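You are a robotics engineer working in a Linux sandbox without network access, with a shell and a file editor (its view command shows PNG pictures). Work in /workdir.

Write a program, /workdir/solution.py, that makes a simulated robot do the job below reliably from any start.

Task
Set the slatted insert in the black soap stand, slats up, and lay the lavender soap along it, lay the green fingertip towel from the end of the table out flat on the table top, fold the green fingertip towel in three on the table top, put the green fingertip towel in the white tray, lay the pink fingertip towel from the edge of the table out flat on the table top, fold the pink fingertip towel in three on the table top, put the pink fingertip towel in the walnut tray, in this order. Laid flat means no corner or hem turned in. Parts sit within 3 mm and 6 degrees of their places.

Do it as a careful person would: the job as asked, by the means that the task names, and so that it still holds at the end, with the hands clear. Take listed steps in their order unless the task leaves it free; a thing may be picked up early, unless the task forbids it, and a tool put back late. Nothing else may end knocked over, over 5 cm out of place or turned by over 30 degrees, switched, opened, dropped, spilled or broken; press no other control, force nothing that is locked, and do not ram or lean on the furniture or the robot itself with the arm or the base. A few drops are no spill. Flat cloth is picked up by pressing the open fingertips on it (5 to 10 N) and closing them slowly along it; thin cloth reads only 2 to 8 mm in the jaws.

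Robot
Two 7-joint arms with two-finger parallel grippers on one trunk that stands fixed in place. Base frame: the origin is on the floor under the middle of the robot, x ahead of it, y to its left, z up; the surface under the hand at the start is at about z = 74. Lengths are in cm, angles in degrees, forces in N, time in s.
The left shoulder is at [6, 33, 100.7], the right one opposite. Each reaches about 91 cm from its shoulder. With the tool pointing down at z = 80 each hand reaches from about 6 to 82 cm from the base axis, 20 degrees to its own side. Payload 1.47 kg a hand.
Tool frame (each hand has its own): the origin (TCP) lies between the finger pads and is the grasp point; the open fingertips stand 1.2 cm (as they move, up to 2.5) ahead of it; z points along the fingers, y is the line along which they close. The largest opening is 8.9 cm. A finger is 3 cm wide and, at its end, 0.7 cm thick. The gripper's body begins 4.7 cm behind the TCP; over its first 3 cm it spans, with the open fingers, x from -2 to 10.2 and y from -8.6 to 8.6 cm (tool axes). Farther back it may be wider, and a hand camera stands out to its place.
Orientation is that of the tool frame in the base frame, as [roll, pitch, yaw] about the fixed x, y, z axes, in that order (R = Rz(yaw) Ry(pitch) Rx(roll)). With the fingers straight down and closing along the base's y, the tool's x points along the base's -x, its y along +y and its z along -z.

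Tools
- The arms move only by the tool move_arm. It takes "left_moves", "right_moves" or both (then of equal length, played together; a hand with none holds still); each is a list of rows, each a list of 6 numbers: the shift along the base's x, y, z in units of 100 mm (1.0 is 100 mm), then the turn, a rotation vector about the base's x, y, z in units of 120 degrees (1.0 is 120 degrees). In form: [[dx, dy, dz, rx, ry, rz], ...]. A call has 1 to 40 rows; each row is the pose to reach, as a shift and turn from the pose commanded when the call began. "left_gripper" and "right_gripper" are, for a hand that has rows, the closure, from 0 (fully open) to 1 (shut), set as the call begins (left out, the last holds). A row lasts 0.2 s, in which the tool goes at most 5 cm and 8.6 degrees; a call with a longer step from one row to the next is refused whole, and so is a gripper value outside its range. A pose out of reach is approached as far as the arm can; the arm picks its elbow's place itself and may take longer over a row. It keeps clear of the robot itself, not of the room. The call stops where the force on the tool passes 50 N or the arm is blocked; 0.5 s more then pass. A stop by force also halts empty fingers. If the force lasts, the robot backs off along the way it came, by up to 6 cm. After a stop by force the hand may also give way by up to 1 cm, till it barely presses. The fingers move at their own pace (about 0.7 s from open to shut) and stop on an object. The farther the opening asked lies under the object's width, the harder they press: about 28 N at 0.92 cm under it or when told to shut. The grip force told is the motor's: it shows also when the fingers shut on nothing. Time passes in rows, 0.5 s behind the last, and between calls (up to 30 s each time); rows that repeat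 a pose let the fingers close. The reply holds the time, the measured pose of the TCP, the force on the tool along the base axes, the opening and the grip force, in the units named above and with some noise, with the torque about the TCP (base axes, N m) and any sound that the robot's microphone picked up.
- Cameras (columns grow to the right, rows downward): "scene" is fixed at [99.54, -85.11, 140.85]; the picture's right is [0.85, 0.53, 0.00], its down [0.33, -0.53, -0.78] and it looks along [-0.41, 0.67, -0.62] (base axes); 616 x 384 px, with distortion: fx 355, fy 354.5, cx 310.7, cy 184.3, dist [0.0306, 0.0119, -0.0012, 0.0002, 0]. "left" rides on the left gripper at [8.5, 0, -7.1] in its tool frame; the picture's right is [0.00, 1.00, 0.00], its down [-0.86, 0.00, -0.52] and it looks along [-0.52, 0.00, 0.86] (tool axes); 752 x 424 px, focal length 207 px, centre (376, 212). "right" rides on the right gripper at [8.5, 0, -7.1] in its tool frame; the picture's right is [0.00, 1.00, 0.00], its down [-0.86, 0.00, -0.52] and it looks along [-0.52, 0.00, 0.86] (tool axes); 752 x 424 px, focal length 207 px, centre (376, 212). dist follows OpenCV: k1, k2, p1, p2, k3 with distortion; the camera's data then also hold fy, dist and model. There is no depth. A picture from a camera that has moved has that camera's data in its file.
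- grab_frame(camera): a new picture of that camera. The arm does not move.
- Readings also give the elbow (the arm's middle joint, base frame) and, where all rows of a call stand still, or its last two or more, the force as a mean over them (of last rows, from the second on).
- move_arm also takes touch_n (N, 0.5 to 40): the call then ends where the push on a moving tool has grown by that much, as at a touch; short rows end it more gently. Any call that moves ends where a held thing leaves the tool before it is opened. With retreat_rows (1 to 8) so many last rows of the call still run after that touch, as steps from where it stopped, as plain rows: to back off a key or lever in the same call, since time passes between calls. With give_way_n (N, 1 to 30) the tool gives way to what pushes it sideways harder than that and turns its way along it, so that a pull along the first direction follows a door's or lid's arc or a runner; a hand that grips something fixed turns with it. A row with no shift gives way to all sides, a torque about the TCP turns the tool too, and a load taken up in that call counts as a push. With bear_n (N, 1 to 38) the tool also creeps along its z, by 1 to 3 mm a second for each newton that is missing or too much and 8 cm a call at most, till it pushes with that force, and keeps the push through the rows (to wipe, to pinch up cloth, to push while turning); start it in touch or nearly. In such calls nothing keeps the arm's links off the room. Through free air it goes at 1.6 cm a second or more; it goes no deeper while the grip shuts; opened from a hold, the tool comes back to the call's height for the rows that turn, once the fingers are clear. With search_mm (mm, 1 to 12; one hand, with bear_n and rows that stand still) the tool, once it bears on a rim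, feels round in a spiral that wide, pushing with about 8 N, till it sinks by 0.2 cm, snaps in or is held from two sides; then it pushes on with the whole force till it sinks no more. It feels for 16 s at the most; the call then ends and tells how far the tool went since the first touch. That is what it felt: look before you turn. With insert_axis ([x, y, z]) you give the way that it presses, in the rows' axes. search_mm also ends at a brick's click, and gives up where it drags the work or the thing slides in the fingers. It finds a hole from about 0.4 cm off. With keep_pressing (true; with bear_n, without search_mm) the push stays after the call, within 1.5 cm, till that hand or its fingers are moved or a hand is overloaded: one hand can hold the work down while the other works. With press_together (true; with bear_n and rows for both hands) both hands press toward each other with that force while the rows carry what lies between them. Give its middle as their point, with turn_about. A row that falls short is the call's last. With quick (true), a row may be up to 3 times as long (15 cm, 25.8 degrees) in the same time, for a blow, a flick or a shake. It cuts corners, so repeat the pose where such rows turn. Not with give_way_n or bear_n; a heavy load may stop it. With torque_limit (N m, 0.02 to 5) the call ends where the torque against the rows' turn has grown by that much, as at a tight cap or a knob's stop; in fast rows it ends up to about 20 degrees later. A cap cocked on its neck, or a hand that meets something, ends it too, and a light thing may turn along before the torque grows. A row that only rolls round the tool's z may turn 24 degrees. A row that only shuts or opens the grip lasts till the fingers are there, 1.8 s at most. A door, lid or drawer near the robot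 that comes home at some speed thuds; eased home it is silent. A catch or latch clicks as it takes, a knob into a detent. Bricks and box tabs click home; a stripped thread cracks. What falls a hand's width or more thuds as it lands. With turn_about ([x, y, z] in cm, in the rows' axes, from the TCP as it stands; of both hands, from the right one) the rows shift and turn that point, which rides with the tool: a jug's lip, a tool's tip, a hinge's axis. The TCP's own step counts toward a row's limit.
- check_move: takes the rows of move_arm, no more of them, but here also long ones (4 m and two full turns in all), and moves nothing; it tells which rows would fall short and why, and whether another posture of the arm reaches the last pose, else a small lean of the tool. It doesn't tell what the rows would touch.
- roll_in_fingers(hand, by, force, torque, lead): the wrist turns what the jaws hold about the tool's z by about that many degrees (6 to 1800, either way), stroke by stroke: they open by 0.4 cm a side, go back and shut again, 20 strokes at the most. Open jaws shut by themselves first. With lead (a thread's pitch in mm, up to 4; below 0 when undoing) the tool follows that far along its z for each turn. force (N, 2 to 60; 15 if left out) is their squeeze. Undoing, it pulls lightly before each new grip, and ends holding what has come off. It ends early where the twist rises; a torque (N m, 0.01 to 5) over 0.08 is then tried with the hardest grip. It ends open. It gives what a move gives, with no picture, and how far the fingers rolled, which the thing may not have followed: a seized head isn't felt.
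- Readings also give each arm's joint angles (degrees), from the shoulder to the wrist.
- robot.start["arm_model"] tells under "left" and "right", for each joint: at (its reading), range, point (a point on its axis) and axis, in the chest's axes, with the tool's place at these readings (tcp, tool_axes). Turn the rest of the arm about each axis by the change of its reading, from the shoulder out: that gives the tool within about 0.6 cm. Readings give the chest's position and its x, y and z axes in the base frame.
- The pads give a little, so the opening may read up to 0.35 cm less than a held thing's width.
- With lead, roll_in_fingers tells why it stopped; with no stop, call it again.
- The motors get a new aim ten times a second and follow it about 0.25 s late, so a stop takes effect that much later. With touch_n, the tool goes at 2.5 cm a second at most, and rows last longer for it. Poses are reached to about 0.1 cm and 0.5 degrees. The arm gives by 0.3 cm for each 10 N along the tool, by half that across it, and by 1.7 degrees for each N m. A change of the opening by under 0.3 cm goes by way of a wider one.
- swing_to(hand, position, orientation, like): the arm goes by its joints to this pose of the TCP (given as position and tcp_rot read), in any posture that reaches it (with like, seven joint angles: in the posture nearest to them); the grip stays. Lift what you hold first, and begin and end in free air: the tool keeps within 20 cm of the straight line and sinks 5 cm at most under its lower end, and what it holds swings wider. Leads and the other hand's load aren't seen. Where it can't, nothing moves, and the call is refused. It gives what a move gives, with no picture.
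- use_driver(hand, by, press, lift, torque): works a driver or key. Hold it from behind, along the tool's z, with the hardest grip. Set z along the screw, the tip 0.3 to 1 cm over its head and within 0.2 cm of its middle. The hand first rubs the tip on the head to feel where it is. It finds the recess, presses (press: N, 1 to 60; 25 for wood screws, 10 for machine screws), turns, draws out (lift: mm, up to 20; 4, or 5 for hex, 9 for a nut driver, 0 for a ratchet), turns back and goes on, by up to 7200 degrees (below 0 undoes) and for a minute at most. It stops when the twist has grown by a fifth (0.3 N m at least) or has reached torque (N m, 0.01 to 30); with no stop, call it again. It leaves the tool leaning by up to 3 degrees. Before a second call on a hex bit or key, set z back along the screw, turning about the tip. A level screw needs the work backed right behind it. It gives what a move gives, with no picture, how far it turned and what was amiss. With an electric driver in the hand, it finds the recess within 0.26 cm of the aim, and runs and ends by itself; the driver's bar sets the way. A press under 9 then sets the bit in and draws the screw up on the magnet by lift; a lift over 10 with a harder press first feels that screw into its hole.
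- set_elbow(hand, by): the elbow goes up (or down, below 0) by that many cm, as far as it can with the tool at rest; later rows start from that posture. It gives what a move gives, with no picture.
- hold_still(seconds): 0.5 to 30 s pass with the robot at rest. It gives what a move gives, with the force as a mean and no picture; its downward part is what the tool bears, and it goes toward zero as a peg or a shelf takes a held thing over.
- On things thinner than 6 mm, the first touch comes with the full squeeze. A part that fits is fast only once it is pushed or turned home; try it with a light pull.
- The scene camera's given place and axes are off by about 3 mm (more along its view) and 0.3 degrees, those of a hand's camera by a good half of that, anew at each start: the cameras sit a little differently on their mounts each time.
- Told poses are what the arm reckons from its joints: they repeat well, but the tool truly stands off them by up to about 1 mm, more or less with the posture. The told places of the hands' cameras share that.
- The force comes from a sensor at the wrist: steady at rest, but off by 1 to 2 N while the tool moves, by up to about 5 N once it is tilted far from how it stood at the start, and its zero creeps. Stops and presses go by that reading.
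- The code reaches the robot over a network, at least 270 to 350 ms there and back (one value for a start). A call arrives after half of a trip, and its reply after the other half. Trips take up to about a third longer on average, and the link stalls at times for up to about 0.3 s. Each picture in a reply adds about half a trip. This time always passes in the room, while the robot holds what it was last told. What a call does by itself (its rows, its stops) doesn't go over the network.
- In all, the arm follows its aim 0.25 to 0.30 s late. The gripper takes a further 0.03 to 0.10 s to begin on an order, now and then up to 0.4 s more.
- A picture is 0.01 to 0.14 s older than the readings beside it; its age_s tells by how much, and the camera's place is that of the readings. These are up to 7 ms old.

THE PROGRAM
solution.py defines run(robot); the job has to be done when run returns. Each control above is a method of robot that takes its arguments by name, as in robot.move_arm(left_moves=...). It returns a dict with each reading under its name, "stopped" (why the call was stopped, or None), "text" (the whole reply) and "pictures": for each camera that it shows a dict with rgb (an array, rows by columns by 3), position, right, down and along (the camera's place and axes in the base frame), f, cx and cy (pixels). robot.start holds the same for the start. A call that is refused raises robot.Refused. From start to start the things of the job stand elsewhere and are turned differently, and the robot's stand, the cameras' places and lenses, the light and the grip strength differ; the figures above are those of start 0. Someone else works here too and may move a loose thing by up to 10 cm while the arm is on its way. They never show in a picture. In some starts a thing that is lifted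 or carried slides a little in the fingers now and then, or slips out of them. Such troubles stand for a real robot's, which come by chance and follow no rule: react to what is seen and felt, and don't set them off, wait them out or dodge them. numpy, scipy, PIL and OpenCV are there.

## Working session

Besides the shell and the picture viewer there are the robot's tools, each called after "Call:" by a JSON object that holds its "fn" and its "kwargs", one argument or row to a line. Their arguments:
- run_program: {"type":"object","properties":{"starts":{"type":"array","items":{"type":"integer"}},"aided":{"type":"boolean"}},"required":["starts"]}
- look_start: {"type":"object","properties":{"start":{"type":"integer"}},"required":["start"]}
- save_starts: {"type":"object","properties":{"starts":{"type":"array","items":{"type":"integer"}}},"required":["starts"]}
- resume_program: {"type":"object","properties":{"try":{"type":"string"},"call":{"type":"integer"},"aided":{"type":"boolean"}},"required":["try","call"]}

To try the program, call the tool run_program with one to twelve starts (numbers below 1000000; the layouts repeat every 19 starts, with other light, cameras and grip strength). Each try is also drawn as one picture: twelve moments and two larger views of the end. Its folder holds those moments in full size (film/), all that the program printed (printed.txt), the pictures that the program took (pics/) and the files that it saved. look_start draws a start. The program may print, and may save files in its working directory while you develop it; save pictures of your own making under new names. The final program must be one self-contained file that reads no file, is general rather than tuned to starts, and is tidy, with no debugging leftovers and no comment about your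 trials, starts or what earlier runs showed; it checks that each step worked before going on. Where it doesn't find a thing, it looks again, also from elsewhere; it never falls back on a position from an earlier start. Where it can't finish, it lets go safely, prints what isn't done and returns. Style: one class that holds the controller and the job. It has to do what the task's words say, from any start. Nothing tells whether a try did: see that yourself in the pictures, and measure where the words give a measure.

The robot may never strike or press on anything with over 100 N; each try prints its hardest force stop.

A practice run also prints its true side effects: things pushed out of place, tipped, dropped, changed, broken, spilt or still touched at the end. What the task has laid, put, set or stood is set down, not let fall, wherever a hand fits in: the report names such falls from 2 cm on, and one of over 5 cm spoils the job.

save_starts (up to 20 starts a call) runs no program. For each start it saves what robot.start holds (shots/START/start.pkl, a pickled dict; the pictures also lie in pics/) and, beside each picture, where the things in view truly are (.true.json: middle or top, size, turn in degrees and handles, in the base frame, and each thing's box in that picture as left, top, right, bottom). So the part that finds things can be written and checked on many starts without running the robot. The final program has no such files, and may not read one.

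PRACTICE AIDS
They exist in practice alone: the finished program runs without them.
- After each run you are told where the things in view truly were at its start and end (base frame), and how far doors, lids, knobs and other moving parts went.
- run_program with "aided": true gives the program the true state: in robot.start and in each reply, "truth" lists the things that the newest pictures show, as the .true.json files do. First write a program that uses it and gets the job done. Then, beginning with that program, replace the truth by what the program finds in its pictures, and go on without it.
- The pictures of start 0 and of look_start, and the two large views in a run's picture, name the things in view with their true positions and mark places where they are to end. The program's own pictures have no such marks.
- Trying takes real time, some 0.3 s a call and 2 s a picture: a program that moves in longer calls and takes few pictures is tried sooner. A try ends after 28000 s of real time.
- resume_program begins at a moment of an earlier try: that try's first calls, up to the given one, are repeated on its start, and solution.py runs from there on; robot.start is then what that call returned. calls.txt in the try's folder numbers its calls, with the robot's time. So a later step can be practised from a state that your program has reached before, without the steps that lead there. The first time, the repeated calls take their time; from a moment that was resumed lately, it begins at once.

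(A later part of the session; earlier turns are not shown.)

```bash
cd /workdir; cat src/b_eye.py
```

```text
    # ------------------------------------------------------------------ seeing

    def picture(self, hand):
        return dict(self.call("grab_frame", camera=hand)["pictures"][hand], gap=self.gap(hand))

    @staticmethod
    def project(picture, points):
        rays = np.asarray(points, float) - picture["position"]
        depth = np.maximum(rays @ picture["along"], 1e-3)
        x, y = rays @ picture["right"] / depth, rays @ picture["down"] / depth
        if "dist" in picture:
            k1, k2, p1, p2, k3 = picture["dist"]
            r = x * x + y * y
            gain = 1 + r * (k1 + r * (k2 + r * k3))
            x, y = x * gain + 2 * p1 * x * y + p2 * (r + 2 * x * x), y * gain + p1 * (r + 2 * y * y) + 2 * p2 * x * y
        pixels = [picture["cx"] - 0.5 + picture["f"] * x, picture["cy"] - 0.5 + picture.get("fy", picture["f"]) * y]
        return np.clip(np.stack(pixels, -1), -1e4, 1e4).astype(np.float32)

    def top_view(self, picture, centre, half, height, cell):
        """A map of the picture at one height: each cell's place and its tint against the wood (NaN where unseen)."""
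        image = cv2.GaussianBlur(picture["rgb"].astype(np.float32), (0, 0), 0.7)
        rows, columns = np.indices(image.shape[:2])
        down, aside = (rows - picture["cy"]) / picture["f"], np.abs(columns - picture["cx"]) / picture["f"]
        inner = picture["gap"] / 24 - 0.03
        fingers = (down > 0.03 + picture["gap"] / 80) & (aside > inner) & (aside < inner + 0.1 + down)
        image[fingers | (down > 0.7)] = np.nan
        steps = np.arange(-half, half, cell)
        xy = np.stack(np.meshgrid(centre[0] + steps, centre[1] + steps, indexing="ij"), -1)
        pixels = self.project(picture, np.dstack([xy, np.full(xy.shape[:2], TABLE + height)]))
        log = np.log(cv2.remap(image, pixels, None, cv2.INTER_LINEAR, borderValue=[np.nan] * 3) + 4)
        tint = np.stack([log[..., 0] - log[..., 1], log[..., 2] - log[..., 1], log[..., 1]], -1)
        wood = np.array([0.24, -0.42, 0.0])
        for radius in (0.2, 0.1):
            alike = (distance(tint, wood) < radius) & (tint[..., 2] > 3.8)
            wood = np.median(tint[alike], axis=0) if alike.any() else wood
        return xy, tint - wood

    def on_table(self, xy):
        near, right, left = self.bounds
        return (xy[..., 0] > near + 0.2) & (xy[..., 1] > right) & (xy[..., 1] < left - 0.2)

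    def measure_table(self, pictures):
        found = []
        for picture in pictures:
            xy, tint = self.top_view(picture, (60, -25), 95, 0, 0.25)
            wood = ndimage.binary_opening((distance(tint, [0, 0]) < 0.17) & (tint[..., 2] > -0.8), iterations=2)
            labels = ndimage.label(wood)[0]
            wood = labels == np.argmax(np.bincount(labels[wood], minlength=1))
            near = np.percentile(xy[wood.argmax(0)[wood.any(0)], 0, 0], 12)
            found.append((near, *np.percentile(xy[wood][:, 1], [0.2, 99.8])))
        found = np.array(found)
        self.bounds = found[:, 0].mean(), found[:, 1].min(), found[:, 2].max()

    def find(self, picture, thing, centre, half, foot=0.0):
        """Where a thing is roughly, and how clearly it shows: the insert by its slots, the others by their tint."""
        length, width, height, _ = SHAPE[thing]
        xy, tint = self.top_view(picture, centre, half, foot + 0.7 * height, 0.25)
        tint[..., 2] = np.maximum(tint[..., 2], -1.5 if thing == "insert" else -0.7)
        if thing == "insert":
            like = 2 * np.minimum(tint[..., 2], 0.3)
        else:
            like = np.clip(2.5 * np.exp(-0.5 * np.sum(((tint - TINT[thing][0]) / TINT[thing][1]) ** 2, -1)) - 0.45, 0, 1)
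        like = np.float32(np.nan_to_num(like) * self.on_table(xy))
        steps = np.arange(-int(2.3 * length) - 9, int(2.3 * length) + 10) * 0.25
        grid = np.stack(np.meshgrid(steps, steps, indexing="ij"), -1)
        best = (0.0, np.r_[centre[:2], 0])
        for angle in range(-90, 90, 5):
            out, aside = outside(grid, np.array([0, 0, angle]), length, width), grid @ direction(angle + 90)
            masks = [(out < 0, (out > 0.3) & (out < 2))]
            if thing == "insert":
                masks = [((out < 0) & (np.abs(aside - slat) < 0.3), (out < 0) & (np.abs(aside - slot) < 0.25))
                         for slot, slat in ((-1.57, -0.78), (0, -0.78), (0, 0.78), (1.57, 0.78))]
            score = np.min([cv2.filter2D(like, -1, more / more.sum() - less / less.sum(), borderType=cv2.BORDER_CONSTANT)
                            for more, less in masks], axis=0)
            k = np.unravel_index(np.argmax(score), score.shape)
            if score[k] > best[0]:
                best = (score[k], np.r_[xy[k], angle])
        return best

    @staticmethod
    def blocks(thing):
        """A thing's shape as convex point clouds: one rounded box, or the insert's four slats."""
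        length, width, height, radius = SHAPE[thing]
        boxes = [(0, width, 0)]
        if thing == "insert":
            boxes = [(y, 0.9, 0.9) for y in np.linspace(0.45 - width / 2, width / 2 - 0.45, 4)]
        ball = radius * np.array([unit(v) for v in itertools.product(range(-2, 3), repeat=3)])
        cores = [itertools.product((radius - length / 2, length / 2 - radius), (y - w / 2 + radius, y + w / 2 - radius),
                                   (foot + radius, height - radius)) for y, w, foot in boxes]
        return [(np.array(list(core))[:, None] + ball).reshape(-1, 3) for core in cores]

    def fit(self, picture, thing, place, foot=0.0, span=(1.2, 0.7, 9)):
        """Refines a place until the thing's outline lies on the picture's edges. Gives the edges' strength too."""
        rgb = picture["rgb"].astype(np.float32)
        colours = np.sqrt(rgb + 4) @ np.float32([[1, -1, 0], [0, -1, 1], [0.15, 0.15, 0.15]]).T
        if thing == "stand":    # its rim glints, so only the step from grey inside to wood outside counts
            colours = 0.05 * (rgb[..., 0] - rgb[..., 2])

        def pixels(points, places):
            c, s = direction(places[:, 2:3])
            return self.project(picture, np.stack([places[:, :1] + c * points[:, 0] - s * points[:, 1],
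                                                   places[:, 1:2] + s * points[:, 0] + c * points[:, 1],
                                                   0 * c + points[:, 2] + TABLE + foot], -1))

        for blur, scale in ((1.6, 1), (0.8, 0.3), (0.8, 0.08)):
            points, normals = [], []
            for block in self.blocks(thing):
                seen = pixels(block, place[None])[0]
                hull = cv2.convexHull(seen, returnPoints=False)[:, 0]
                for a, b in zip(hull, np.roll(hull, -1)):
                    count = min(round(distance(seen[a], seen[b]) / 3), 60)
                    points += [block[a] + (block[b] - block[a]) * (k + 0.5) / count for k in range(count)]
                    normals += [unit(seen[b] - seen[a])[::-1] * [1.5 * blur, -1.5 * blur]] * count
            trials = np.array(list(itertools.product(*(np.linspace(-1, 1, n) for n in (17, 13, 9))))) * span * scale
            places = place + trials @ turn([0, 0, 1], place[2]).T
            at, normals = pixels(np.array(points), places), np.float32(normals)
            image = cv2.GaussianBlur(colours, (0, 0), blur)
            jump = cv2.remap(image, at + normals, None, cv2.INTER_LINEAR) - cv2.remap(image, at - normals, None, cv2.INTER_LINEAR)
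            score = np.sqrt(np.maximum(jump, 0) if thing == "stand" else np.linalg.norm(jump, axis=-1)).mean(1)
            place = places[np.argmax(score)]
        return score.max(), place

    def outline(self, picture, colour, centre, half=34, height=0.4):
        """The rim of a towel as an anticlockwise ring of points 0.25 cm apart, or None."""
        xy, tint = self.top_view(picture, centre, half, height, 0.1)
        own = CLOTH[colour]
        share = tint[..., :2] @ own[:2] / (own[:2] @ own[:2])
        aside = np.abs(tint[..., :2] @ unit([-own[1], own[0]]))
        mask = ((share > 0.5) & (aside < 0.15) & (tint[..., 2] > -1.4)
                & (tint[..., 0] + tint[..., 2] < own[0] + own[2] + 0.42) & self.on_table(xy))
        if colour == "pink":
            mask &= outside(xy, self.places["walnut tray"], *SHAPE["walnut tray"][:2]) > 1.5
        mask = cv2.morphologyEx(mask.astype(np.uint8), cv2.MORPH_OPEN, np.ones((5, 5), np.uint8))
        contour = max(cv2.findContours(mask, cv2.RETR_EXTERNAL, cv2.CHAIN_APPROX_NONE)[0], key=cv2.contourArea, default=None)
        if contour is None or cv2.contourArea(contour) < 6000:
            return None
        ring = ndimage.gaussian_filter1d(xy[contour[:, 0, 1], contour[:, 0, 0]], 2, axis=0, mode="wrap")
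        if cv2.contourArea(ring.astype(np.float32), oriented=True) < 0:
            ring = ring[::-1]
        run = np.r_[0, np.cumsum(distance(ring[1:], ring[:-1]))]
        return np.stack([np.interp(np.arange(0, run[-1], 0.25), run, ring[:, k]) for k in range(2)], -1)

    def look_around(self, *things):
        """Finds things or towels from high over the table, from other viewpoints if need be."""
        missing = list(things)
        for spots in VIEWPOINTS:
            self.travel({h: [x, y, 38, SIDE[h] * 180, pitch] for h, (x, y, pitch) in zip(HANDS, spots)}, JAWS)
            pictures = [self.picture(h) for h in HANDS]
            if self.bounds is None:
                self.measure_table(pictures)
            for thing in list(missing):
                if thing in CLOTH:
                    rings = [self.outline(p, thing, (60, -10), 65, 1.0) for p in pictures if thing == "green" or "walnut tray" in self.places]
                    seen = [(self.area(ring) * 10, ring) for ring in rings if ring is not None]
                else:
                    seen = [self.find(p, thing, (60, -20), 62) for p in pictures]
                score, place = max(seen, key=lambda pair: pair[0], default=(0, None))
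                self.log("look", thing, round(score, 2), place if thing in SHAPE else place is not None and place.mean(0))  # DEV
                if score > 0.55:
                    self.places[thing] = place
                    missing.remove(thing)
            if not missing:
                return
        raise LookupError("cannot find: " + ", ".join(missing))

    def find_free_area(self, other=None):
        """The middle of the table's free part: between the trays and the other towel, before the stand."""
        right = max(box_corners(self.places[t], *SHAPE[t][:2])[:, 1].max() for t in ("walnut tray", "white tray"))
        left = self.places[other][:, 1].min() if other else self.bounds[2]
        self.middle = np.array([self.bounds[0] + 17.5, right + np.clip((left - right) / 2, 17.5, 21)])
```

```bash
cd /workdir; cat src/d_cloth.py; cat exp/e9.py; cat src/dev.py
```

```text
    # ------------------------------------------------------------------ the rim of a towel

    @staticmethod
    def area(ring):
        """The area within a rim, as a share of a flat towel's."""
        return cv2.contourArea(ring.astype(np.float32)) / (LONG * SHORT)

    @staticmethod
    def box(ring):
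        """The smallest rectangle round a rim: its place (heading within 45 degrees of x), depth and width."""
        centre, size, angle = cv2.minAreaRect(ring.astype(np.float32))
        return np.r_[centre, wrap(angle, 90)], *(size[::-1] if abs(wrap(angle, 180)) > 45 else size)

    @staticmethod
    def angles(ring, near, far):
        """The inner angle at each point of a rim, between its stretches from near to far points away."""
        ahead, behind = (np.roll(ring, way * far, 0) - np.roll(ring, way * near, 0) for way in (-1, 1))
        return (heading(behind.T) - heading(ahead.T)) % 360

    @staticmethod
    def arc(ring, first, last):
        return np.roll(ring, -first, 0)[:(last - first) % len(ring) + 1]

    @staticmethod
    def bulge(arc):
        return np.abs((arc - arc[0]) @ direction(heading(arc[-1] - arc[0]) + 90)).max()

    @staticmethod
    def inward(ring, point):
        return unit(ring[distance(ring, point) < 6].mean(0) - point + 0.05 * (ring.mean(0) - point))

    def whole_hems(self, ring):
        """Stretches of a rim that look like a whole hem between two true corners, as (fault, start, end)."""
        sharp, angle = self.angles(ring, 0, 10), self.angles(ring, 2, 16)
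        corners = np.flatnonzero((sharp == ndimage.minimum_filter1d(sharp, 21, mode="wrap")) & (angle < 140))
        hems = []
        for a, b in itertools.permutations(corners, 2):
            misfit = np.abs(distance(ring[a], ring[b]) + 1 - [SHORT, LONG]).min()
            skew = abs(angle[a] - 90) + abs(angle[b] - 90)
            hems.append((misfit / 2 + self.bulge(self.arc(ring, a, b)) / 1.5 + skew / 20, ring[a], ring[b]))
        return [hem for hem in hems if hem[0] < 3.5]

    def is_flat(self, ring):
        """True if the rim has four straight sides of full length: no corner or hem is turned in."""
        corners = [np.argmin(distance(ring, corner)) for corner in box_corners(*self.box(ring))]
        sides = [self.arc(ring, a, b) for a, b in zip(corners, np.roll(corners, -1))]
        lengths, bulge = np.array([distance(s[0], s[-1]) for s in sides]), max(self.bulge(s) for s in sides)
        self.log("flat?", np.round(lengths, 1), round(bulge, 1), round(self.area(ring), 2))  # DEV
        whole = any(np.all(lengths > np.array(full) - 2) for full in ([LONG, SHORT] * 2, [SHORT, LONG] * 2))
        return whole and bulge < 0.85 and self.area(ring) > 0.935

    # ------------------------------------------------------------------ laying a towel flat

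    def survey(self, colour, centre=None):
        """A towel's rim as seen from above the middle of the free area, or from above another spot."""
        x, y = self.middle if centre is None else centre[:2]
        hand = "left" if y > self.middle[1] + 10 and not self.holding else "right"
        self.travel({hand: [x - 1.5, y, 28, SIDE[hand] * 180, 13]}, JAWS)
        ring = self.outline(self.picture(hand), colour, (x, y))
        if ring is None:
            self.let_go()
            self.look_around(colour)
            ring = self.places[colour]
        self.places[colour] = ring
        return ring

    def pinch(self, grasps, opening=4.5, above=2.0):
        """Presses the open fingertips on cloth and closes them along it. A grasp is (x, y, yaw)."""
        self.travel({h: [x, y, above, yaw, 0] for h, (x, y, yaw) in grasps.items()}, opening)
        self.move({h: [[x, y, -0.3]] for h, (x, y, _) in grasps.items()}, speed=2.5, touch_n=4)
        if len(grasps) > 1:
            self.jaws(grasps, None, rows=4, bear_n=6)
        self.jaws(grasps, 0, bear_n=6)
        self.holding |= set(grasps)
        return self.has_cloth()

    def pinch_tip(self, hand, tip, inward, depth=3.0, above=2.0):
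        return self.pinch({hand: (*(tip + depth * inward), self.yaw_for(hand, heading(inward)))}, above=above)

    def has_cloth(self):
        return all(self.gap(h) > 0.1 for h in self.holding)

    def let_go(self):
        """Lowers what the hands hold to the table and opens them."""
        if self.holding:
            self.move({h: [[*self.pose(h)[:2], min(self.pose(h)[2], 3.5)]] for h in self.holding}, speed=14)
            self.release(list(self.holding), 5)

    def trail(self, ring, tip):
        """Lifts the towel by a tip and draws it out along the diagonal of the free area; the left hand keeps hold."""
        x, y = self.middle
        course = [[x - 13.5 + 28 * share, y - 22 + 39 * share, z] for share, z in ((0, 40), (0.66, 25.5), (1, 8))]
        return (self.pinch_tip("left", tip, self.inward(ring, tip), above=4)
                and self.move({"left": [[*self.pose("left")[:2], 36], [*course[0], 143]]}) and self.has_cloth()
                and self.move({"left": course[1:]}, speed=18) and self.has_cloth())

    def draw_taut(self, x, y, height, yaw, widest, narrowest=99):
        """Lifts the towel between both hands and pulls it just taut. Gives half the distance between the hands."""
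        half = min(distance(self.pose("left"), self.pose("right")) - 0.6, widest - 4, narrowest) / 2
        self.move({h: [[*self.pose(h)[:2], 9], [x, y + SIDE[h] * half, height, SIDE[h] * yaw]] for h in HANDS}, speed=18)
        self.move({h: [[x, y + SIDE[h] * widest / 2, height]] for h in HANDS}, speed=2.5, touch_n=2)
        self.log("taut", distance(self.pose("left"), self.pose("right")))  # DEV
        return distance(self.pose("left"), self.pose("right")) / 2 - 0.15

    def lay_over_fold(self, ring, tip):
        """Takes the hem beside the trailing tip as well and lays the towel doubled, so that a corner sticks out."""
        start = int(np.argmin(distance(ring, tip)))
        arcs = [ring[(start + way * np.arange(36)) % len(ring)] for way in (1, -1)]
        held = self.pose("left")[:2]
        way, arc = max(zip((1, -1), arcs), key=lambda pair: abs(wrap(heading(pair[1][-1] - tip) - heading(held - tip))) - 15 * self.bulge(pair[1][4:]))
        spot = arc[-1] + 2 * direction(heading(arc[-1] - arc[16]) + way * 90)
        if not self.pinch_tip("right", spot, unit(held - spot), 0):
            return False
        x, y = self.middle + [0, 2]
        half = self.draw_taut(x - 11, y, 27, 180, 38)
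        return self.has_cloth() and self.move({h: [[x + 11.5, y + SIDE[h] * half, 2.5]] for h in HANDS}, speed=16) and self.has_cloth()

    def lay_down(self, way, depth, yaw, widest):
        """Lays the towel, held at two corners, on the free area: away from the robot (way 1) or toward it (-1)."""
        (x, y), hang = self.middle - [way * depth / 2, 0], depth - 3.75
        half = self.draw_taut(x - way * 1.6, y, hang + 5, yaw, widest, 16 if yaw == 180 else 99)
        course = [(-1.6, hang + 2.75), (-0.6, hang - 0.75), (6.4, hang - 2.75), (hang - 3.85, 6)]
        course += [(hang + 1.0, 3.0)] if self.variant == 1 else [(hang + 1.7, 3.5), (hang + 0.3, 1.2)]
        if not (self.has_cloth() and self.move({h: [[x + way * u, y + SIDE[h] * half, z] for u, z in course] for h in HANDS}, speed=16)):
            return False
        self.release(HANDS, 4.5)
        return True

    def open_out(self, colour, ring):
        """Opens a crumpled towel out. The left hand finds a corner and keeps it, the right hand finds the next one."""
        tip = ring[np.argmin(self.angles(ring, 2, 16) + 3 * distance(ring, self.middle))]
        for attempt in range(3):
            if not self.trail(ring, tip):
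                return False
            ring = self.survey(colour)
            lengths = distance(ring, self.pose("left"))
            tip = ring[np.argmax(lengths)]
            self.log("trailed", lengths.max())  # DEV
            if lengths.max() > 28 or attempt == 2:
                break
            self.let_go()
        if not self.lay_over_fold(ring, tip):
            return False
        self.release(["right"], 5)
        ring = self.survey(colour)
        tip = ring[np.argmin(ring[:, 0])]
        return self.pinch_tip("right", tip, self.inward(ring, tip)) and self.lay_down(1, 30, 180, 30)

    def lay_by_hem(self, start, end):
        """Takes a hem by its corners and lays the towel anew, with that hem leading. Gives the way it went."""
        along = unit(end - start)
        outward = np.array([along[1], -along[0]])
        way = 1 if outward[0] > 0 else -1
        inset = 1.2 if self.variant == 2 else 2
        spots = [end - 2.0 * along - inset * outward, start + 2.0 * along - inset * outward][::way]
        grasps = {h: (*spot, SIDE[h] * 270 + heading(way * outward)) for h, spot in zip(HANDS, spots)}
        depth = LONG if distance(start, end) < 27.6 else SHORT
        return way * (self.pinch(grasps, 3.5) and self.lay_down(way, depth, 270, LONG - 3.5))

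    def lay_flat(self, colour):
        """Lays a towel flat with its long sides across the table. Gives its rim, or None."""
        way, ring = 0, self.survey(colour, self.places[colour].mean(0))
        for _ in range(12):
            if self.is_flat(ring):
                self.extra -= 1  # DEV
                if self.extra < 0:  # DEV
                    return ring
            hems = [(fault + way * unit(b - a)[1], a, b) for fault, a, b in self.whole_hems(ring)
                    if self.area(ring) > 0.6 and abs(unit(b - a)[1]) > 0.7]
            self.variant = (self.variant + 1) % 3; self.tag = f"v{self.variant}" if hems else "rough"  # DEV
            way = self.lay_by_hem(*min(hems, key=lambda hem: hem[0])[1:]) if hems else int(self.open_out(colour, ring))
            self.let_go()
            ring = self.survey(colour)
        return None

class X(Dev):
    def pair(self, place, width, u, inset=2.0, closing=0):
        a = place[2]
        return {h: (*(place[:2] + u * direction(a) + SIDE[h] * (width / 2 - inset) * direction(a + 90)), SIDE[h] * (270 - closing) + a) for h in HANDS}
    def along(self, a, course, speed=10):
        start = {h: self.pose(h)[:2] for h in HANDS}
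        return self.move({h: [[*(start[h] + u * direction(a)), z] for u, z in course] for h in HANDS}, speed=speed)
    def fold_z(self, ring):
        place, D, W = self.box(ring); D = LONG if D > W else SHORT; w = D / 3; r = w - 1.75
        self.pinch(self.pair(place, W, w / 2), 3.5); self.picture('left')
        self.along(place[2], [(-r + r * np.cos(t), 0.6 + (r - 0.6) * np.sin(t)) for t in np.radians([30, 60, 90, 120, 150])] + [(-2 * r + 0.5, 1.6)])
        self.picture('left'); self.release(HANDS, 4.5)
    def fold_u(self, ring):
        place, D, W = self.box(ring); D = LONG if D > W else SHORT; w = D / 3; r = w - 1.75
        self.pinch(self.pair(place, W, w / 2), 3.5)
        self.along(place[2], [(-3, r), (-8, r + 2), (-8, r + 0.5), (-2, r - 2), (4, 2.5), (5, 1.5)]); self.release(HANDS, 4.5)
        ring = self.survey('green'); place, D2, W = self.box(ring); self.log('box', place, D2, W)
        self.pinch(self.pair(place, W, -D2 / 2 + w - 0.2), 3.5)
        self.along(place[2], [(0.3 * r, 0.75 * r), (r, r + 1), (r + 1, r + 2), (r, r + 0.5), (0.6 * r, 0.9 * r), (0.15 * r, 0.5 * r), (0, 1.8)]); self.release(HANDS, 4.5)
    def fold_r(self, ring):
        place, D, W = self.box(ring); D = LONG if D > W else SHORT; w = D / 3; r = w - 1.5
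        for way in (1, -1):
            place, D2, W = self.box(ring)
            self.pinch(self.pair(place, W, way * (D2 / 2 - 1.0), 4.0, 90), 3.5)
            self.along(place[2], [(way * (-r + r * np.cos(t)), 0.6 + (r - 0.8) * np.sin(t)) for t in np.radians([30, 60, 90, 120, 150])] + [(way * (-2 * r - 0.5), 2.2)])
            self.release(HANDS, 4.5)
            if way == 1: ring = self.survey('green')
    def carry(self, ring, how):
        place, D, W = self.box(ring); self.log('box', place, D, W); a = place[2]; tray = self.places['white tray']; t = tray[2]
        if how == 'M':
            self.pinch({'right': (*place[:2], -270 + a)}, 6, 3)
            self.move({'right': [[*place[:2], 22]]}, speed=12); self.picture('scene')
            self.move({'right': [[*tray[:2], 22, -180 + t]]}, speed=16); self.picture('scene')
            self.move({'right': [[*tray[:2], 1.8]]}, speed=7)
            self.release(['right'], 6)
        else:
            self.pinch({'right': (*(place[:2] - (W / 2 - 2.5) * direction(a + 90)), -180 + a)}, 4, 3); h = W - 4.3
            self.move({'right': [[*(place[:2] - 4 * direction(a + 90)), 15], [*(place[:2] + 6 * direction(a + 90)), h + 7]]}, speed=14); self.picture('scene')
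            at = lambda u, z: [*(tray[:2] + (W / 2 - u) * direction(t)), z + 0.6]
            self.move({'right': [[*at(0, h + 7), -270 + t]]}, speed=16); self.picture('scene')
            self.move({'right': [at(0, h + 1), at(6, h - 2.5), at(h - 3.5, 6), at(h + 1.7, 4), at(h + 0.3, 1.8)]}, speed=12)
            self.release(['right'], 4.5)
        self.survey('green', tray)

def run(robot):
    J = X(robot); J.begin(); k = J.layout(); J.variant = k; J.extra = 2
    print(J.set_in_stand('insert') and J.set_in_stand('soap'), round(J.state['time']))
    ring = J.lay_flat('green'); print(ring is not None, round(J.state['time']))
    if ring is None: return
    J.tag = 'fold' + 'ZUR'[k % 3]
    [J.fold_z, J.fold_u, J.fold_r][k % 3](ring)
    ring = J.survey('green'); J.tag = 'carry' + 'ME'[k // 3 % 2]
    J.carry(ring, 'ME'[k // 3 % 2])

import time, pickle, sys
np.set_printoptions(precision=2, suppress=True, linewidth=200, legacy='1.25')
SIG = {SIGS}
class Dev(Job):
    def __init__(self, robot):
        self.t0 = time.time(); self.f = open('log.txt', 'w'); self.n = 0; self.truth = robot.start.get('truth'); self.seen = {}
        super().__init__(robot)
        self.note_truth(robot.start)
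    def note_truth(self, r):
        if r.get('truth'):
            self.truth = r['truth']
            for t in r['truth']: self.seen[t['name']] = t
    def log(self, *a):
        print(f"[{time.time()-self.t0:4.0f} {self.state['time']:5.1f} #{self.n}]", *a, file=self.f, flush=True)
    def call(self, name, **args):
        r = super().call(name, **args); self.n += 1; self.note_truth(r)
        who = []; fr = sys._getframe(1)
        while fr and len(who) < 3:
            if fr.f_code.co_name not in ('call', 'move', 'jaws', 'picture', 'release', '<genexpr>', '<listcomp>', '<dictcomp>'): who.append(fr.f_code.co_name)
            fr = fr.f_back
        if name == 'move_arm':
            s = ' '.join(f"{h[0].upper()}{np.round(self.pose(h)[:3],1).tolist()} F{r[h+'_contact_force']} g{self.gap(h)}" for h in HANDS if h + '_moves' in args)
            extra = ' | '.join(l for l in r['text'].split('\n') if not l.startswith(('time', 'left_', 'right_', 'chest', 'left joints', 'right joints')))
            extra = extra.replace('the force on the tool changed by as much as was asked', 'TOUCH').split('; the commanded pose')[0]
            self.log('mv', '<'.join(who[:2]), len(args.get('left_moves') or args.get('right_moves')), s, extra[:260])
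        elif name == 'grab_frame':
            p = dict(r['pictures'][args['camera']]); p['truth'] = r.get('truth'); p['who'] = who; p['state'] = {k: v for k, v in self.state.items() if k not in ('pictures', 'text', 'truth')}
            p['gap'] = self.state.get(args['camera'] + '_finger_gap'); p['middle'] = self.middle; p['bounds'] = self.bounds; p['places'] = dict(self.places); p['tag'] = getattr(self, 'tag', '')
            rgb = p.pop('rgb'); p['png'] = cv2.imencode('.png', rgb)[1]
            pickle.dump(p, open(f'p{self.n:03d}_{args["camera"]}.pkl', 'wb'))
            self.log('pic', args['camera'], '<'.join(who), [(t['own_corners'], t['lies_open']) for t in (r.get('truth') or []) if 'towel' in t['name'] and self.middle is not None and distance(t['centre'], self.middle) < 22])
        else: self.log(name, r['text'][:60].replace('\n', ' | '), r.get('stopped'))
        return r
    def layout(self):
        p = np.array(self.robot.start['left_position'] + self.robot.start['right_position'])
        return min(SIG, key=lambda k: np.linalg.norm(p - SIG[k]))
    def begin(self):
        self.take_posture()
        self.look_around('stand', 'insert', 'soap', 'walnut tray', 'white tray', 'green', 'pink')
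        self.find_free_area('pink'); self.log('bounds', self.bounds, 'middle', self.middle)
```

```bash
cd /workdir; cat src/c_parts.py; cat tools/v2.py tools/v3.py tools/build.py; ls runs/011_start57 | head -20
```

```text
    # ------------------------------------------------------------------ the soap stand

    def approach_for(self, hand, place):
        """The least pitch at which a hand reaches a place with its jaws across it, and the heading of its fingers."""
        radial = heading(place[:2] - SHOULDER[hand][:2])
        head = radial + wrap(place[2] - radial, 180)
        for pitch in range(0, 34, 2):
            pose = [*place[:2], 1, 180 + head, pitch]
            if self.stretch_of(hand, pose, self.axes_of(pose)) < REACH - 0.4:
                return pitch, head
        return np.inf, head

    def plan_for(self, part):
        """The hand and pitch to take a part with, and whether that grip will do at the stand too."""
        pitches = {h: [self.approach_for(h, self.places[t])[0] for t in (part, "stand")] for h in HANDS}
        nearest = sorted(HANDS, key=lambda h: distance(SHOULDER[h], self.places[part]))
        hand = min(nearest, key=lambda h: max(pitches[h]))
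        if max(pitches[hand]) <= 12:
            return hand, max(pitches[hand]), True
        hand = min(nearest, key=lambda h: pitches[h][0])
        return hand, pitches[hand][0], False

    def over(self, hand, place, height, pitch):
        """The pose at which the lower corners of the pads are this high over the middle of a place."""
        head = self.approach_for(hand, place)[1]
        xy = place[:2] + min(0.035 * pitch, 0.7) * direction(head)
        return [*xy, height + 1.5 * np.sin(np.radians(pitch)), SIDE[hand] * 180 + head, pitch]

    def look_closely(self, hand, thing, pitch, foot=0.0):
        """Hovers over a thing and measures it. Gives the picture, or None if the thing is no longer under the hand."""
        expected = self.places[thing]
        self.travel({hand: self.over(hand, expected, 9, pitch)}, JAWS)
        picture = self.picture(hand)
        score, place = self.fit(picture, thing, expected, foot)
        self.log("close", thing, round(score, 2), place, expected)  # DEV
        if foot == 0 and (thing != "stand" or score < 0.75):
            clear, rough = self.find(picture, thing, expected, 20)
            self.log("rough", thing, round(clear, 2), rough)  # DEV
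            if clear < 0.4:
                self.look_around(thing)
                return None
            score, place = max((score, place), self.fit(picture, thing, rough), key=lambda pair: pair[0])
        self.places[thing] = place
        return picture if distance(place, expected) < 2 and abs(wrap(place[2] - expected[2], 180)) < 15 else None

    def inspect_stand(self, hand, pitch):
        for _ in range(4):
            picture = self.look_closely(hand, "stand", pitch)
            if picture is not None:
                return picture
        raise LookupError("cannot find: stand")

    def seen_in_stand(self, picture, part):
        """Where a part lies in the stand, or None if it is not there."""
        place = stand = self.places["stand"]
        if part == "soap":
            clear, rough = self.find(picture, part, stand, 12, SEAT[part])
            if clear < 0.5 or distance(rough, stand) > 3.5:
                return None
            place = np.r_[rough[:2], stand[2] + wrap(rough[2] - stand[2], 180)]
        score, place = self.fit(picture, part, place, SEAT[part], (1.5, 0.7, 9))
        self.log("in stand", part, round(score, 2), place - stand)  # DEV
        return place if score > 0.85 else None

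    def slide_nearer(self, hand, part):
        """Draws a part that is too far to grip toward the robot, with the fingertips on its top."""
        place, top = self.places[part], SHAPE[part][2]
        radial = heading(place[:2] - SHOULDER[hand][:2])
        others = np.vstack([box_corners(self.places[t], *SHAPE[t][:2]) for t in SHAPE if t != part] + [self.places["green"]])
        goals = [place[:2] - 7 * direction(radial + swerve) for swerve in (0, 20, -20, 40, -40)]
        goal = max(goals, key=lambda xy: min(distance(others, xy).min(), 8))
        spot = place[:2] + 1.3 * direction(radial)
        self.travel({hand: [*spot, top + 2.5, SIDE[hand] * 180 + radial, 30]}, 2.5)
        self.move({hand: [[*spot, top - 0.3]]}, speed=2, touch_n=3)
        self.jaws([hand], None, bear_n=5)
        self.move({hand: [[*(spot + goal - place[:2]), self.pose(hand)[2]]]}, speed=4, bear_n=5)
        self.places[part] = np.r_[goal, place[2]]

    def take_part(self, hand, part, pitch, foot, grip):
        width = SHAPE[part][1]
        self.move({hand: [self.over(hand, self.places[part], foot + SHAPE[part][2] + 1, pitch)]}, opening=width + 1.5)
        if self.move({hand: [self.over(hand, self.places[part], foot + grip, pitch)]}, speed=2.5, touch_n=6):
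            self.jaws([hand], width - 1)
            if abs(self.gap(hand) - width) < 0.4:
                self.holding.add(hand)
                return True
            self.jaws([hand], width + 1.5)
        return False

    def set_down(self, hand, pose, above):
        """Lowers the held part until it rests. Gives how much higher that was than the pose."""
        self.move({hand: [[*pose[:2], self.pose(hand)[2], *pose[3:]], [*pose[:2], pose[2] + above]]}, speed=8)
        self.move({hand: [[*pose[:2], pose[2] - 0.7]]}, speed=1.2, touch_n=3)
        return self.pose(hand)[2] - pose[2]

    def carry_part(self, hand, part, place, pitch, grip):
        pose = self.over(hand, place, 3.8 + grip, pitch)
        self.move({hand: [[*self.pose(hand)[:2], pose[2]], pose]}, speed=14)
        return self.gap(hand) > SHAPE[part][1] - 0.5

    def seat_part(self, hand, part, goal, pitch, grip):
        """Measures the part in the jaws over the stand and sets it in. The camera's own error cancels out."""
        score, held = self.fit(self.picture(hand), part, goal, 3.8, (1.8, 0.6, 6))
        self.log("held", round(score, 2), held - goal)  # DEV
        error = np.r_[(held - goal)[:2], 0]
        rest = self.set_down(hand, self.over(hand, goal - error, SEAT[part] + grip, pitch), 1.0)
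        self.log("rest", rest)  # DEV
        return abs(rest) < 0.45

    def put_aside(self, hand, part, pitch, grip):
        other = self.places["soap" if part == "insert" else "insert"]
        spot = max((np.r_[self.middle + [2, y], 0] for y in (0, 9, -9)), key=lambda place: min(distance(place, other), 14))
        if self.carry_part(hand, part, spot, pitch, grip):
            self.set_down(hand, self.over(hand, spot, grip, pitch), 1.2)
        self.places[part] = spot

    def set_in_stand(self, part):
        """Puts the insert into the stand, or the soap along the insert, and checks how it sits."""
        goal, placed = None, False
        for _ in range(12):
            if not placed:
                hand, pitch, direct = self.plan_for(part)
            self.log("plan", part, hand, pitch, direct)  # DEV
            if np.isinf(pitch):
                self.slide_nearer(hand, part)
                self.look_closely(hand, part, 25)
                continue
            lies = None
            if direct:
                picture = self.inspect_stand(hand, pitch)
                lies, stand = self.seen_in_stand(picture, part), self.places["stand"]
                if not placed or lies is None or distance(goal, stand) > 0.7:
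                    insert = self.seen_in_stand(picture, "insert") if part == "soap" and lies is None else None
                    goal = stand if insert is None else 0.3 * stand + 0.7 * insert
            placed = False
            if lies is not None:
                self.places[part] = lies
                if distance(lies, goal) < 0.22 and abs(lies[2] - goal[2]) < 3:
                    return True
            elif self.look_closely(hand, part, pitch) is None or self.plan_for(part)[0] != hand:
                continue
            grip = GRIP[part] if direct else 0.2
            if self.take_part(hand, part, pitch, 0 if lies is None else SEAT[part], grip):
                if direct and self.carry_part(hand, part, goal, pitch, grip) and self.seat_part(hand, part, goal, pitch, grip):
                    self.places[part], placed = goal, True
                elif self.gap(hand) > SHAPE[part][1] - 0.5:
                    self.put_aside(hand, part, pitch, grip)
                self.release([hand], SHAPE[part][1] + 1.2)
            self.move({hand: [[*self.pose(hand)[:2], 9]]})
        return False
# usage: v2.py cols size who-filter dirs...   (one row per run)
import sys,glob,re; sys.path.insert(0,'/workdir/tools')
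from ortho import *; from montage import montage
cols=int(sys.argv[1]); size=int(sys.argv[2]); flt=sys.argv[3]; ims=[]
for d in sys.argv[4:]:
    s=int(re.search(r'start(\d+)',d).group(1)); o=OFF[s%19]; c0=(47+o[0],-4.5+o[1]); row=[]
    for f in sorted(glob.glob(d+'/p*.pkl')):
        p=loadp(f)
        if not re.search(flt,'<'.join(p['who'])+f[-10:]): continue
        half=22; res=2*half/size; c=p['middle'] if abs(p['position'][1]-p['middle'][1])<22 else (p['position'][0]-5,p['position'][1])
        if 'scene' in f: im=cv2.resize(p['rgb'][:,116:500,::-1].copy(),(size,size))
        else:
            im=ortho(p,c,half,res)
            for t in p.get('truth') or []:
                if 'towel' in t['name'] and np.linalg.norm(np.array(t['centre'][:2])-c)<20:
                    mark(im,c,t['own_corners'],half,res); cv2.putText(im,str(t['lies_open']),(3,size-5),0,.45,(255,255,255),1)
        cv2.putText(im,f"{s} {f.split('/')[-1][1:4]} {p.get('tag') or p['who'][1]}",(3,14),0,.45,(255,255,255),1); row.append(im)
    while len(row)%cols and len(sys.argv)>5: row.append(np.zeros((size,size,3),np.uint8))
    ims+=row
montage(ims,cols,'/workdir/view/a.png')
import sys,glob,re; sys.path.insert(0,'tools')
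from ortho import *; from montage import montage
ims=[]
for f in sys.argv[1:]:
    r,s,n=f.split(':'); f=glob.glob(f'runs/{r}_start{s}/p{int(n):03d}*')[0]; p=loadp(f); c=p['middle']
    im=ortho(p,c,19,0.08); g=im.astype('f4'); im=np.clip((g-g.mean((0,1)))*2.2+130,0,255).astype('u1')
    for t in p['truth']:
        if 'towel' in t['name'] and np.linalg.norm(np.array(t['centre'][:2])-c)<20: mark(im,c,t['own_corners'],19,0.08); print(f,t['own_corners'],t['top_z'],t['lies_open'])
    ims.append(im)
montage(ims,4,'view/a.png')
import sys,pickle,glob
sig={s:(lambda d:d['left_position']+d['right_position'])(pickle.load(open(f'/workdir/shots/{s}/start.pkl','rb'))) for s in range(19)}
core=''.join(open(f).read() for f in sorted(glob.glob('/workdir/src/[a-f]_*.py')))
open('/workdir/src/core.py','w').write(core)
if sys.argv[1]=='final':
    text=''.join(l for l in core.splitlines(True) if '# DEV' not in l)
else:
    text=core.split('\ndef run(robot)')[0]+open('/workdir/src/dev.py').read().replace('{SIGS}',repr(sig))+open(sys.argv[1]).read()
open('/workdir/solution.py','w').write(text)
compile(text,'solution.py','exec')
calls.txt
film
film.png
log.txt
p004_left.pkl
p005_right.pkl
p007_right.pkl
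p017_right.pkl
p019_right.pkl
p024_right.pkl
p030_right.pkl
p032_right.pkl
p034_right.pkl
p039_right.pkl
p045_right.pkl
p047_left.pkl
p054_right.pkl
p063_right.pkl
p072_right.pkl
p081_right.pkl
```

```bash
cd /workdir; python3 tools/v2.py 14 140 survey runs/011_start5[7-9] runs/011_start6[0-2]
```

```text
(no output)
```

View /workdir/view/a.png

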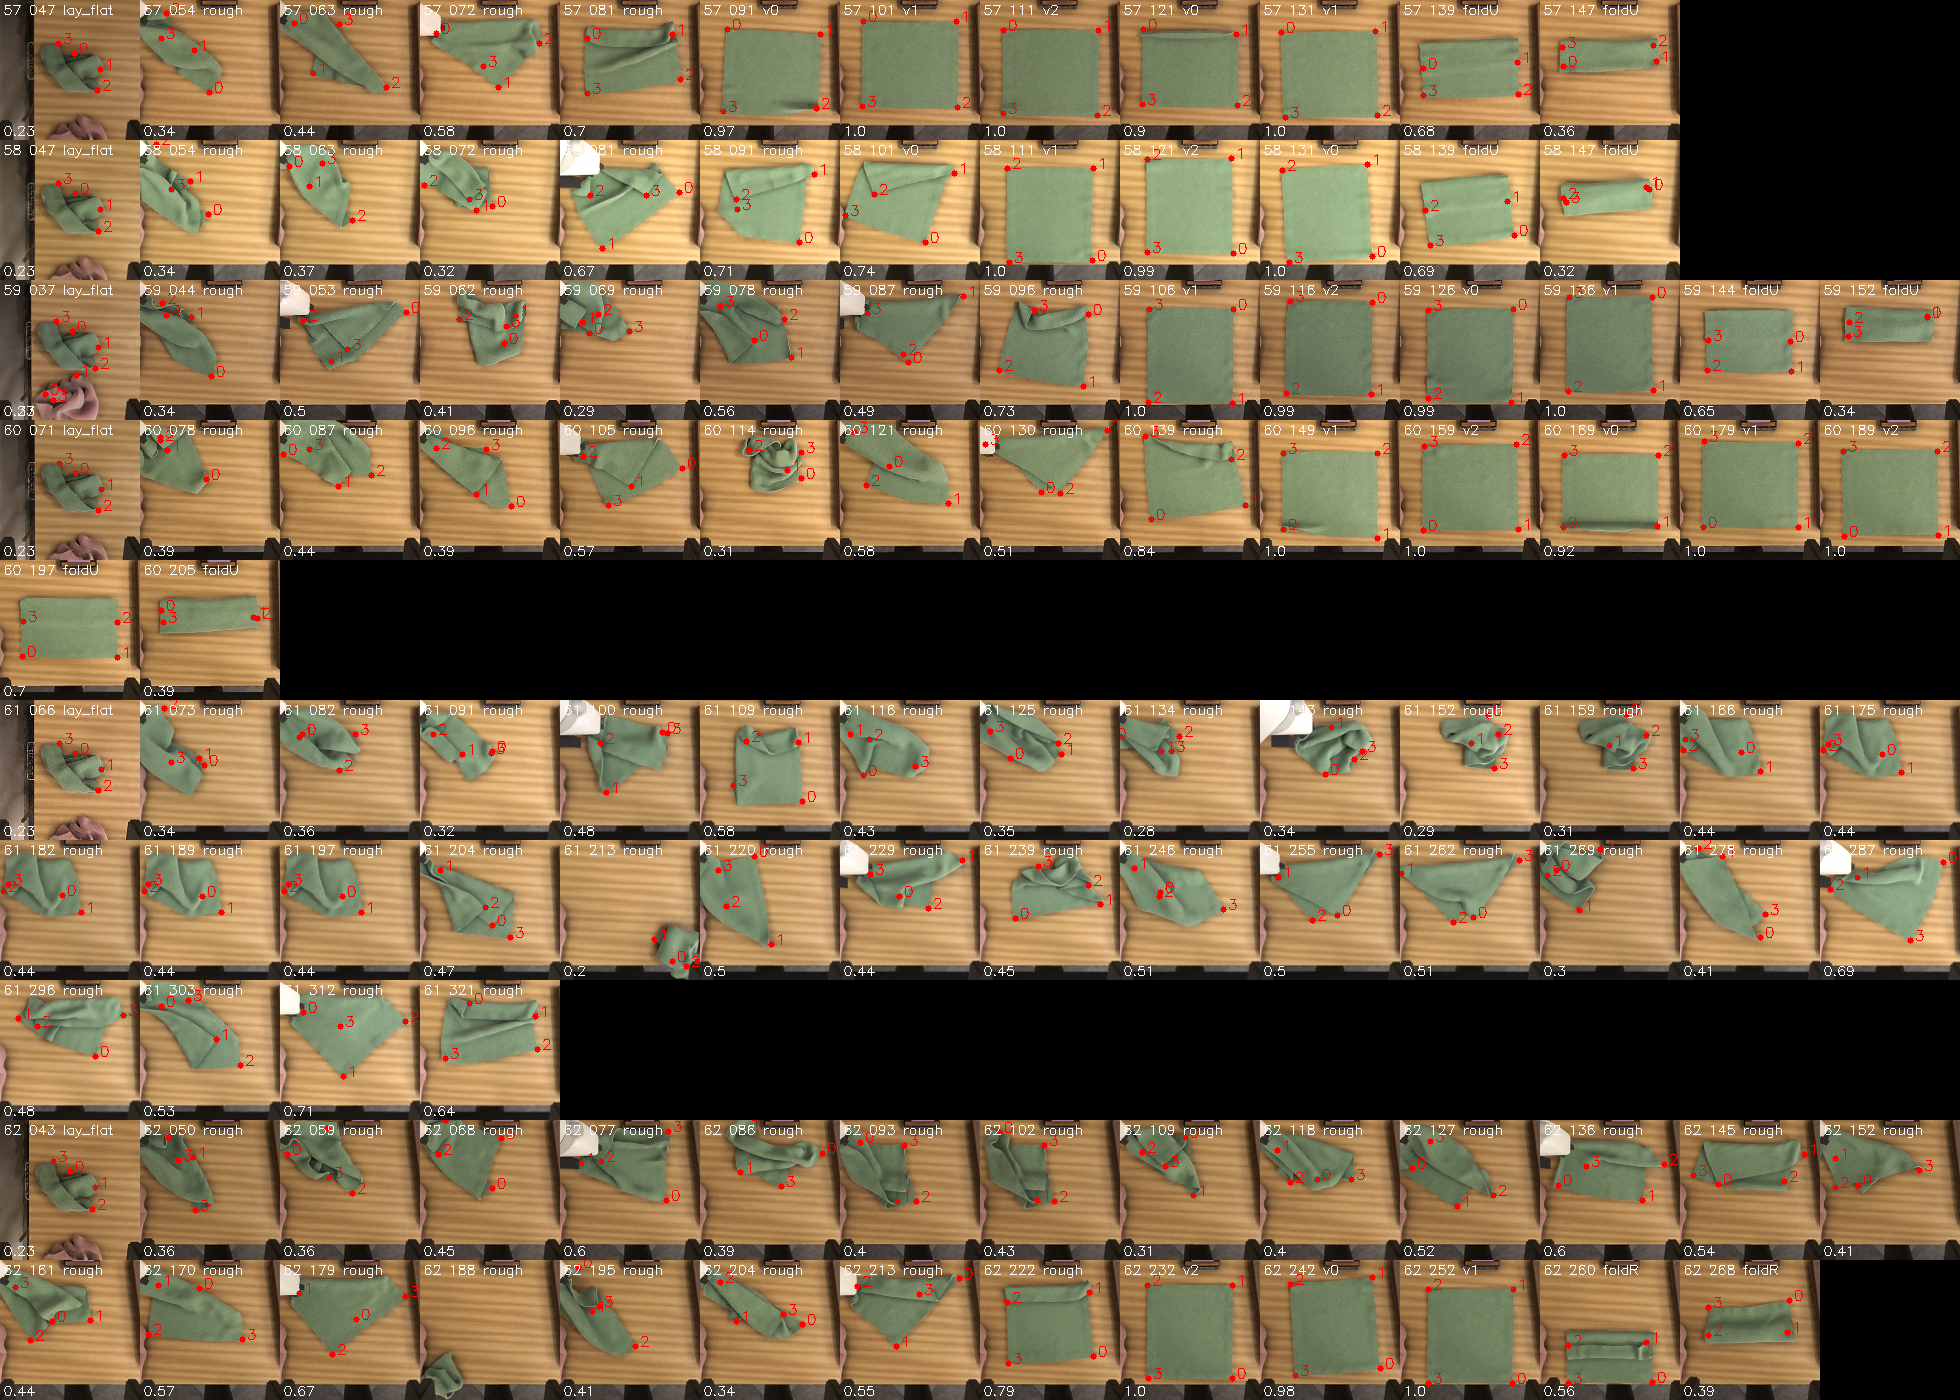

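```bash
cd /workdir; python3 tools/v2.py 14 140 survey runs/011_start6[3-8]
```

```text
(no output)
```

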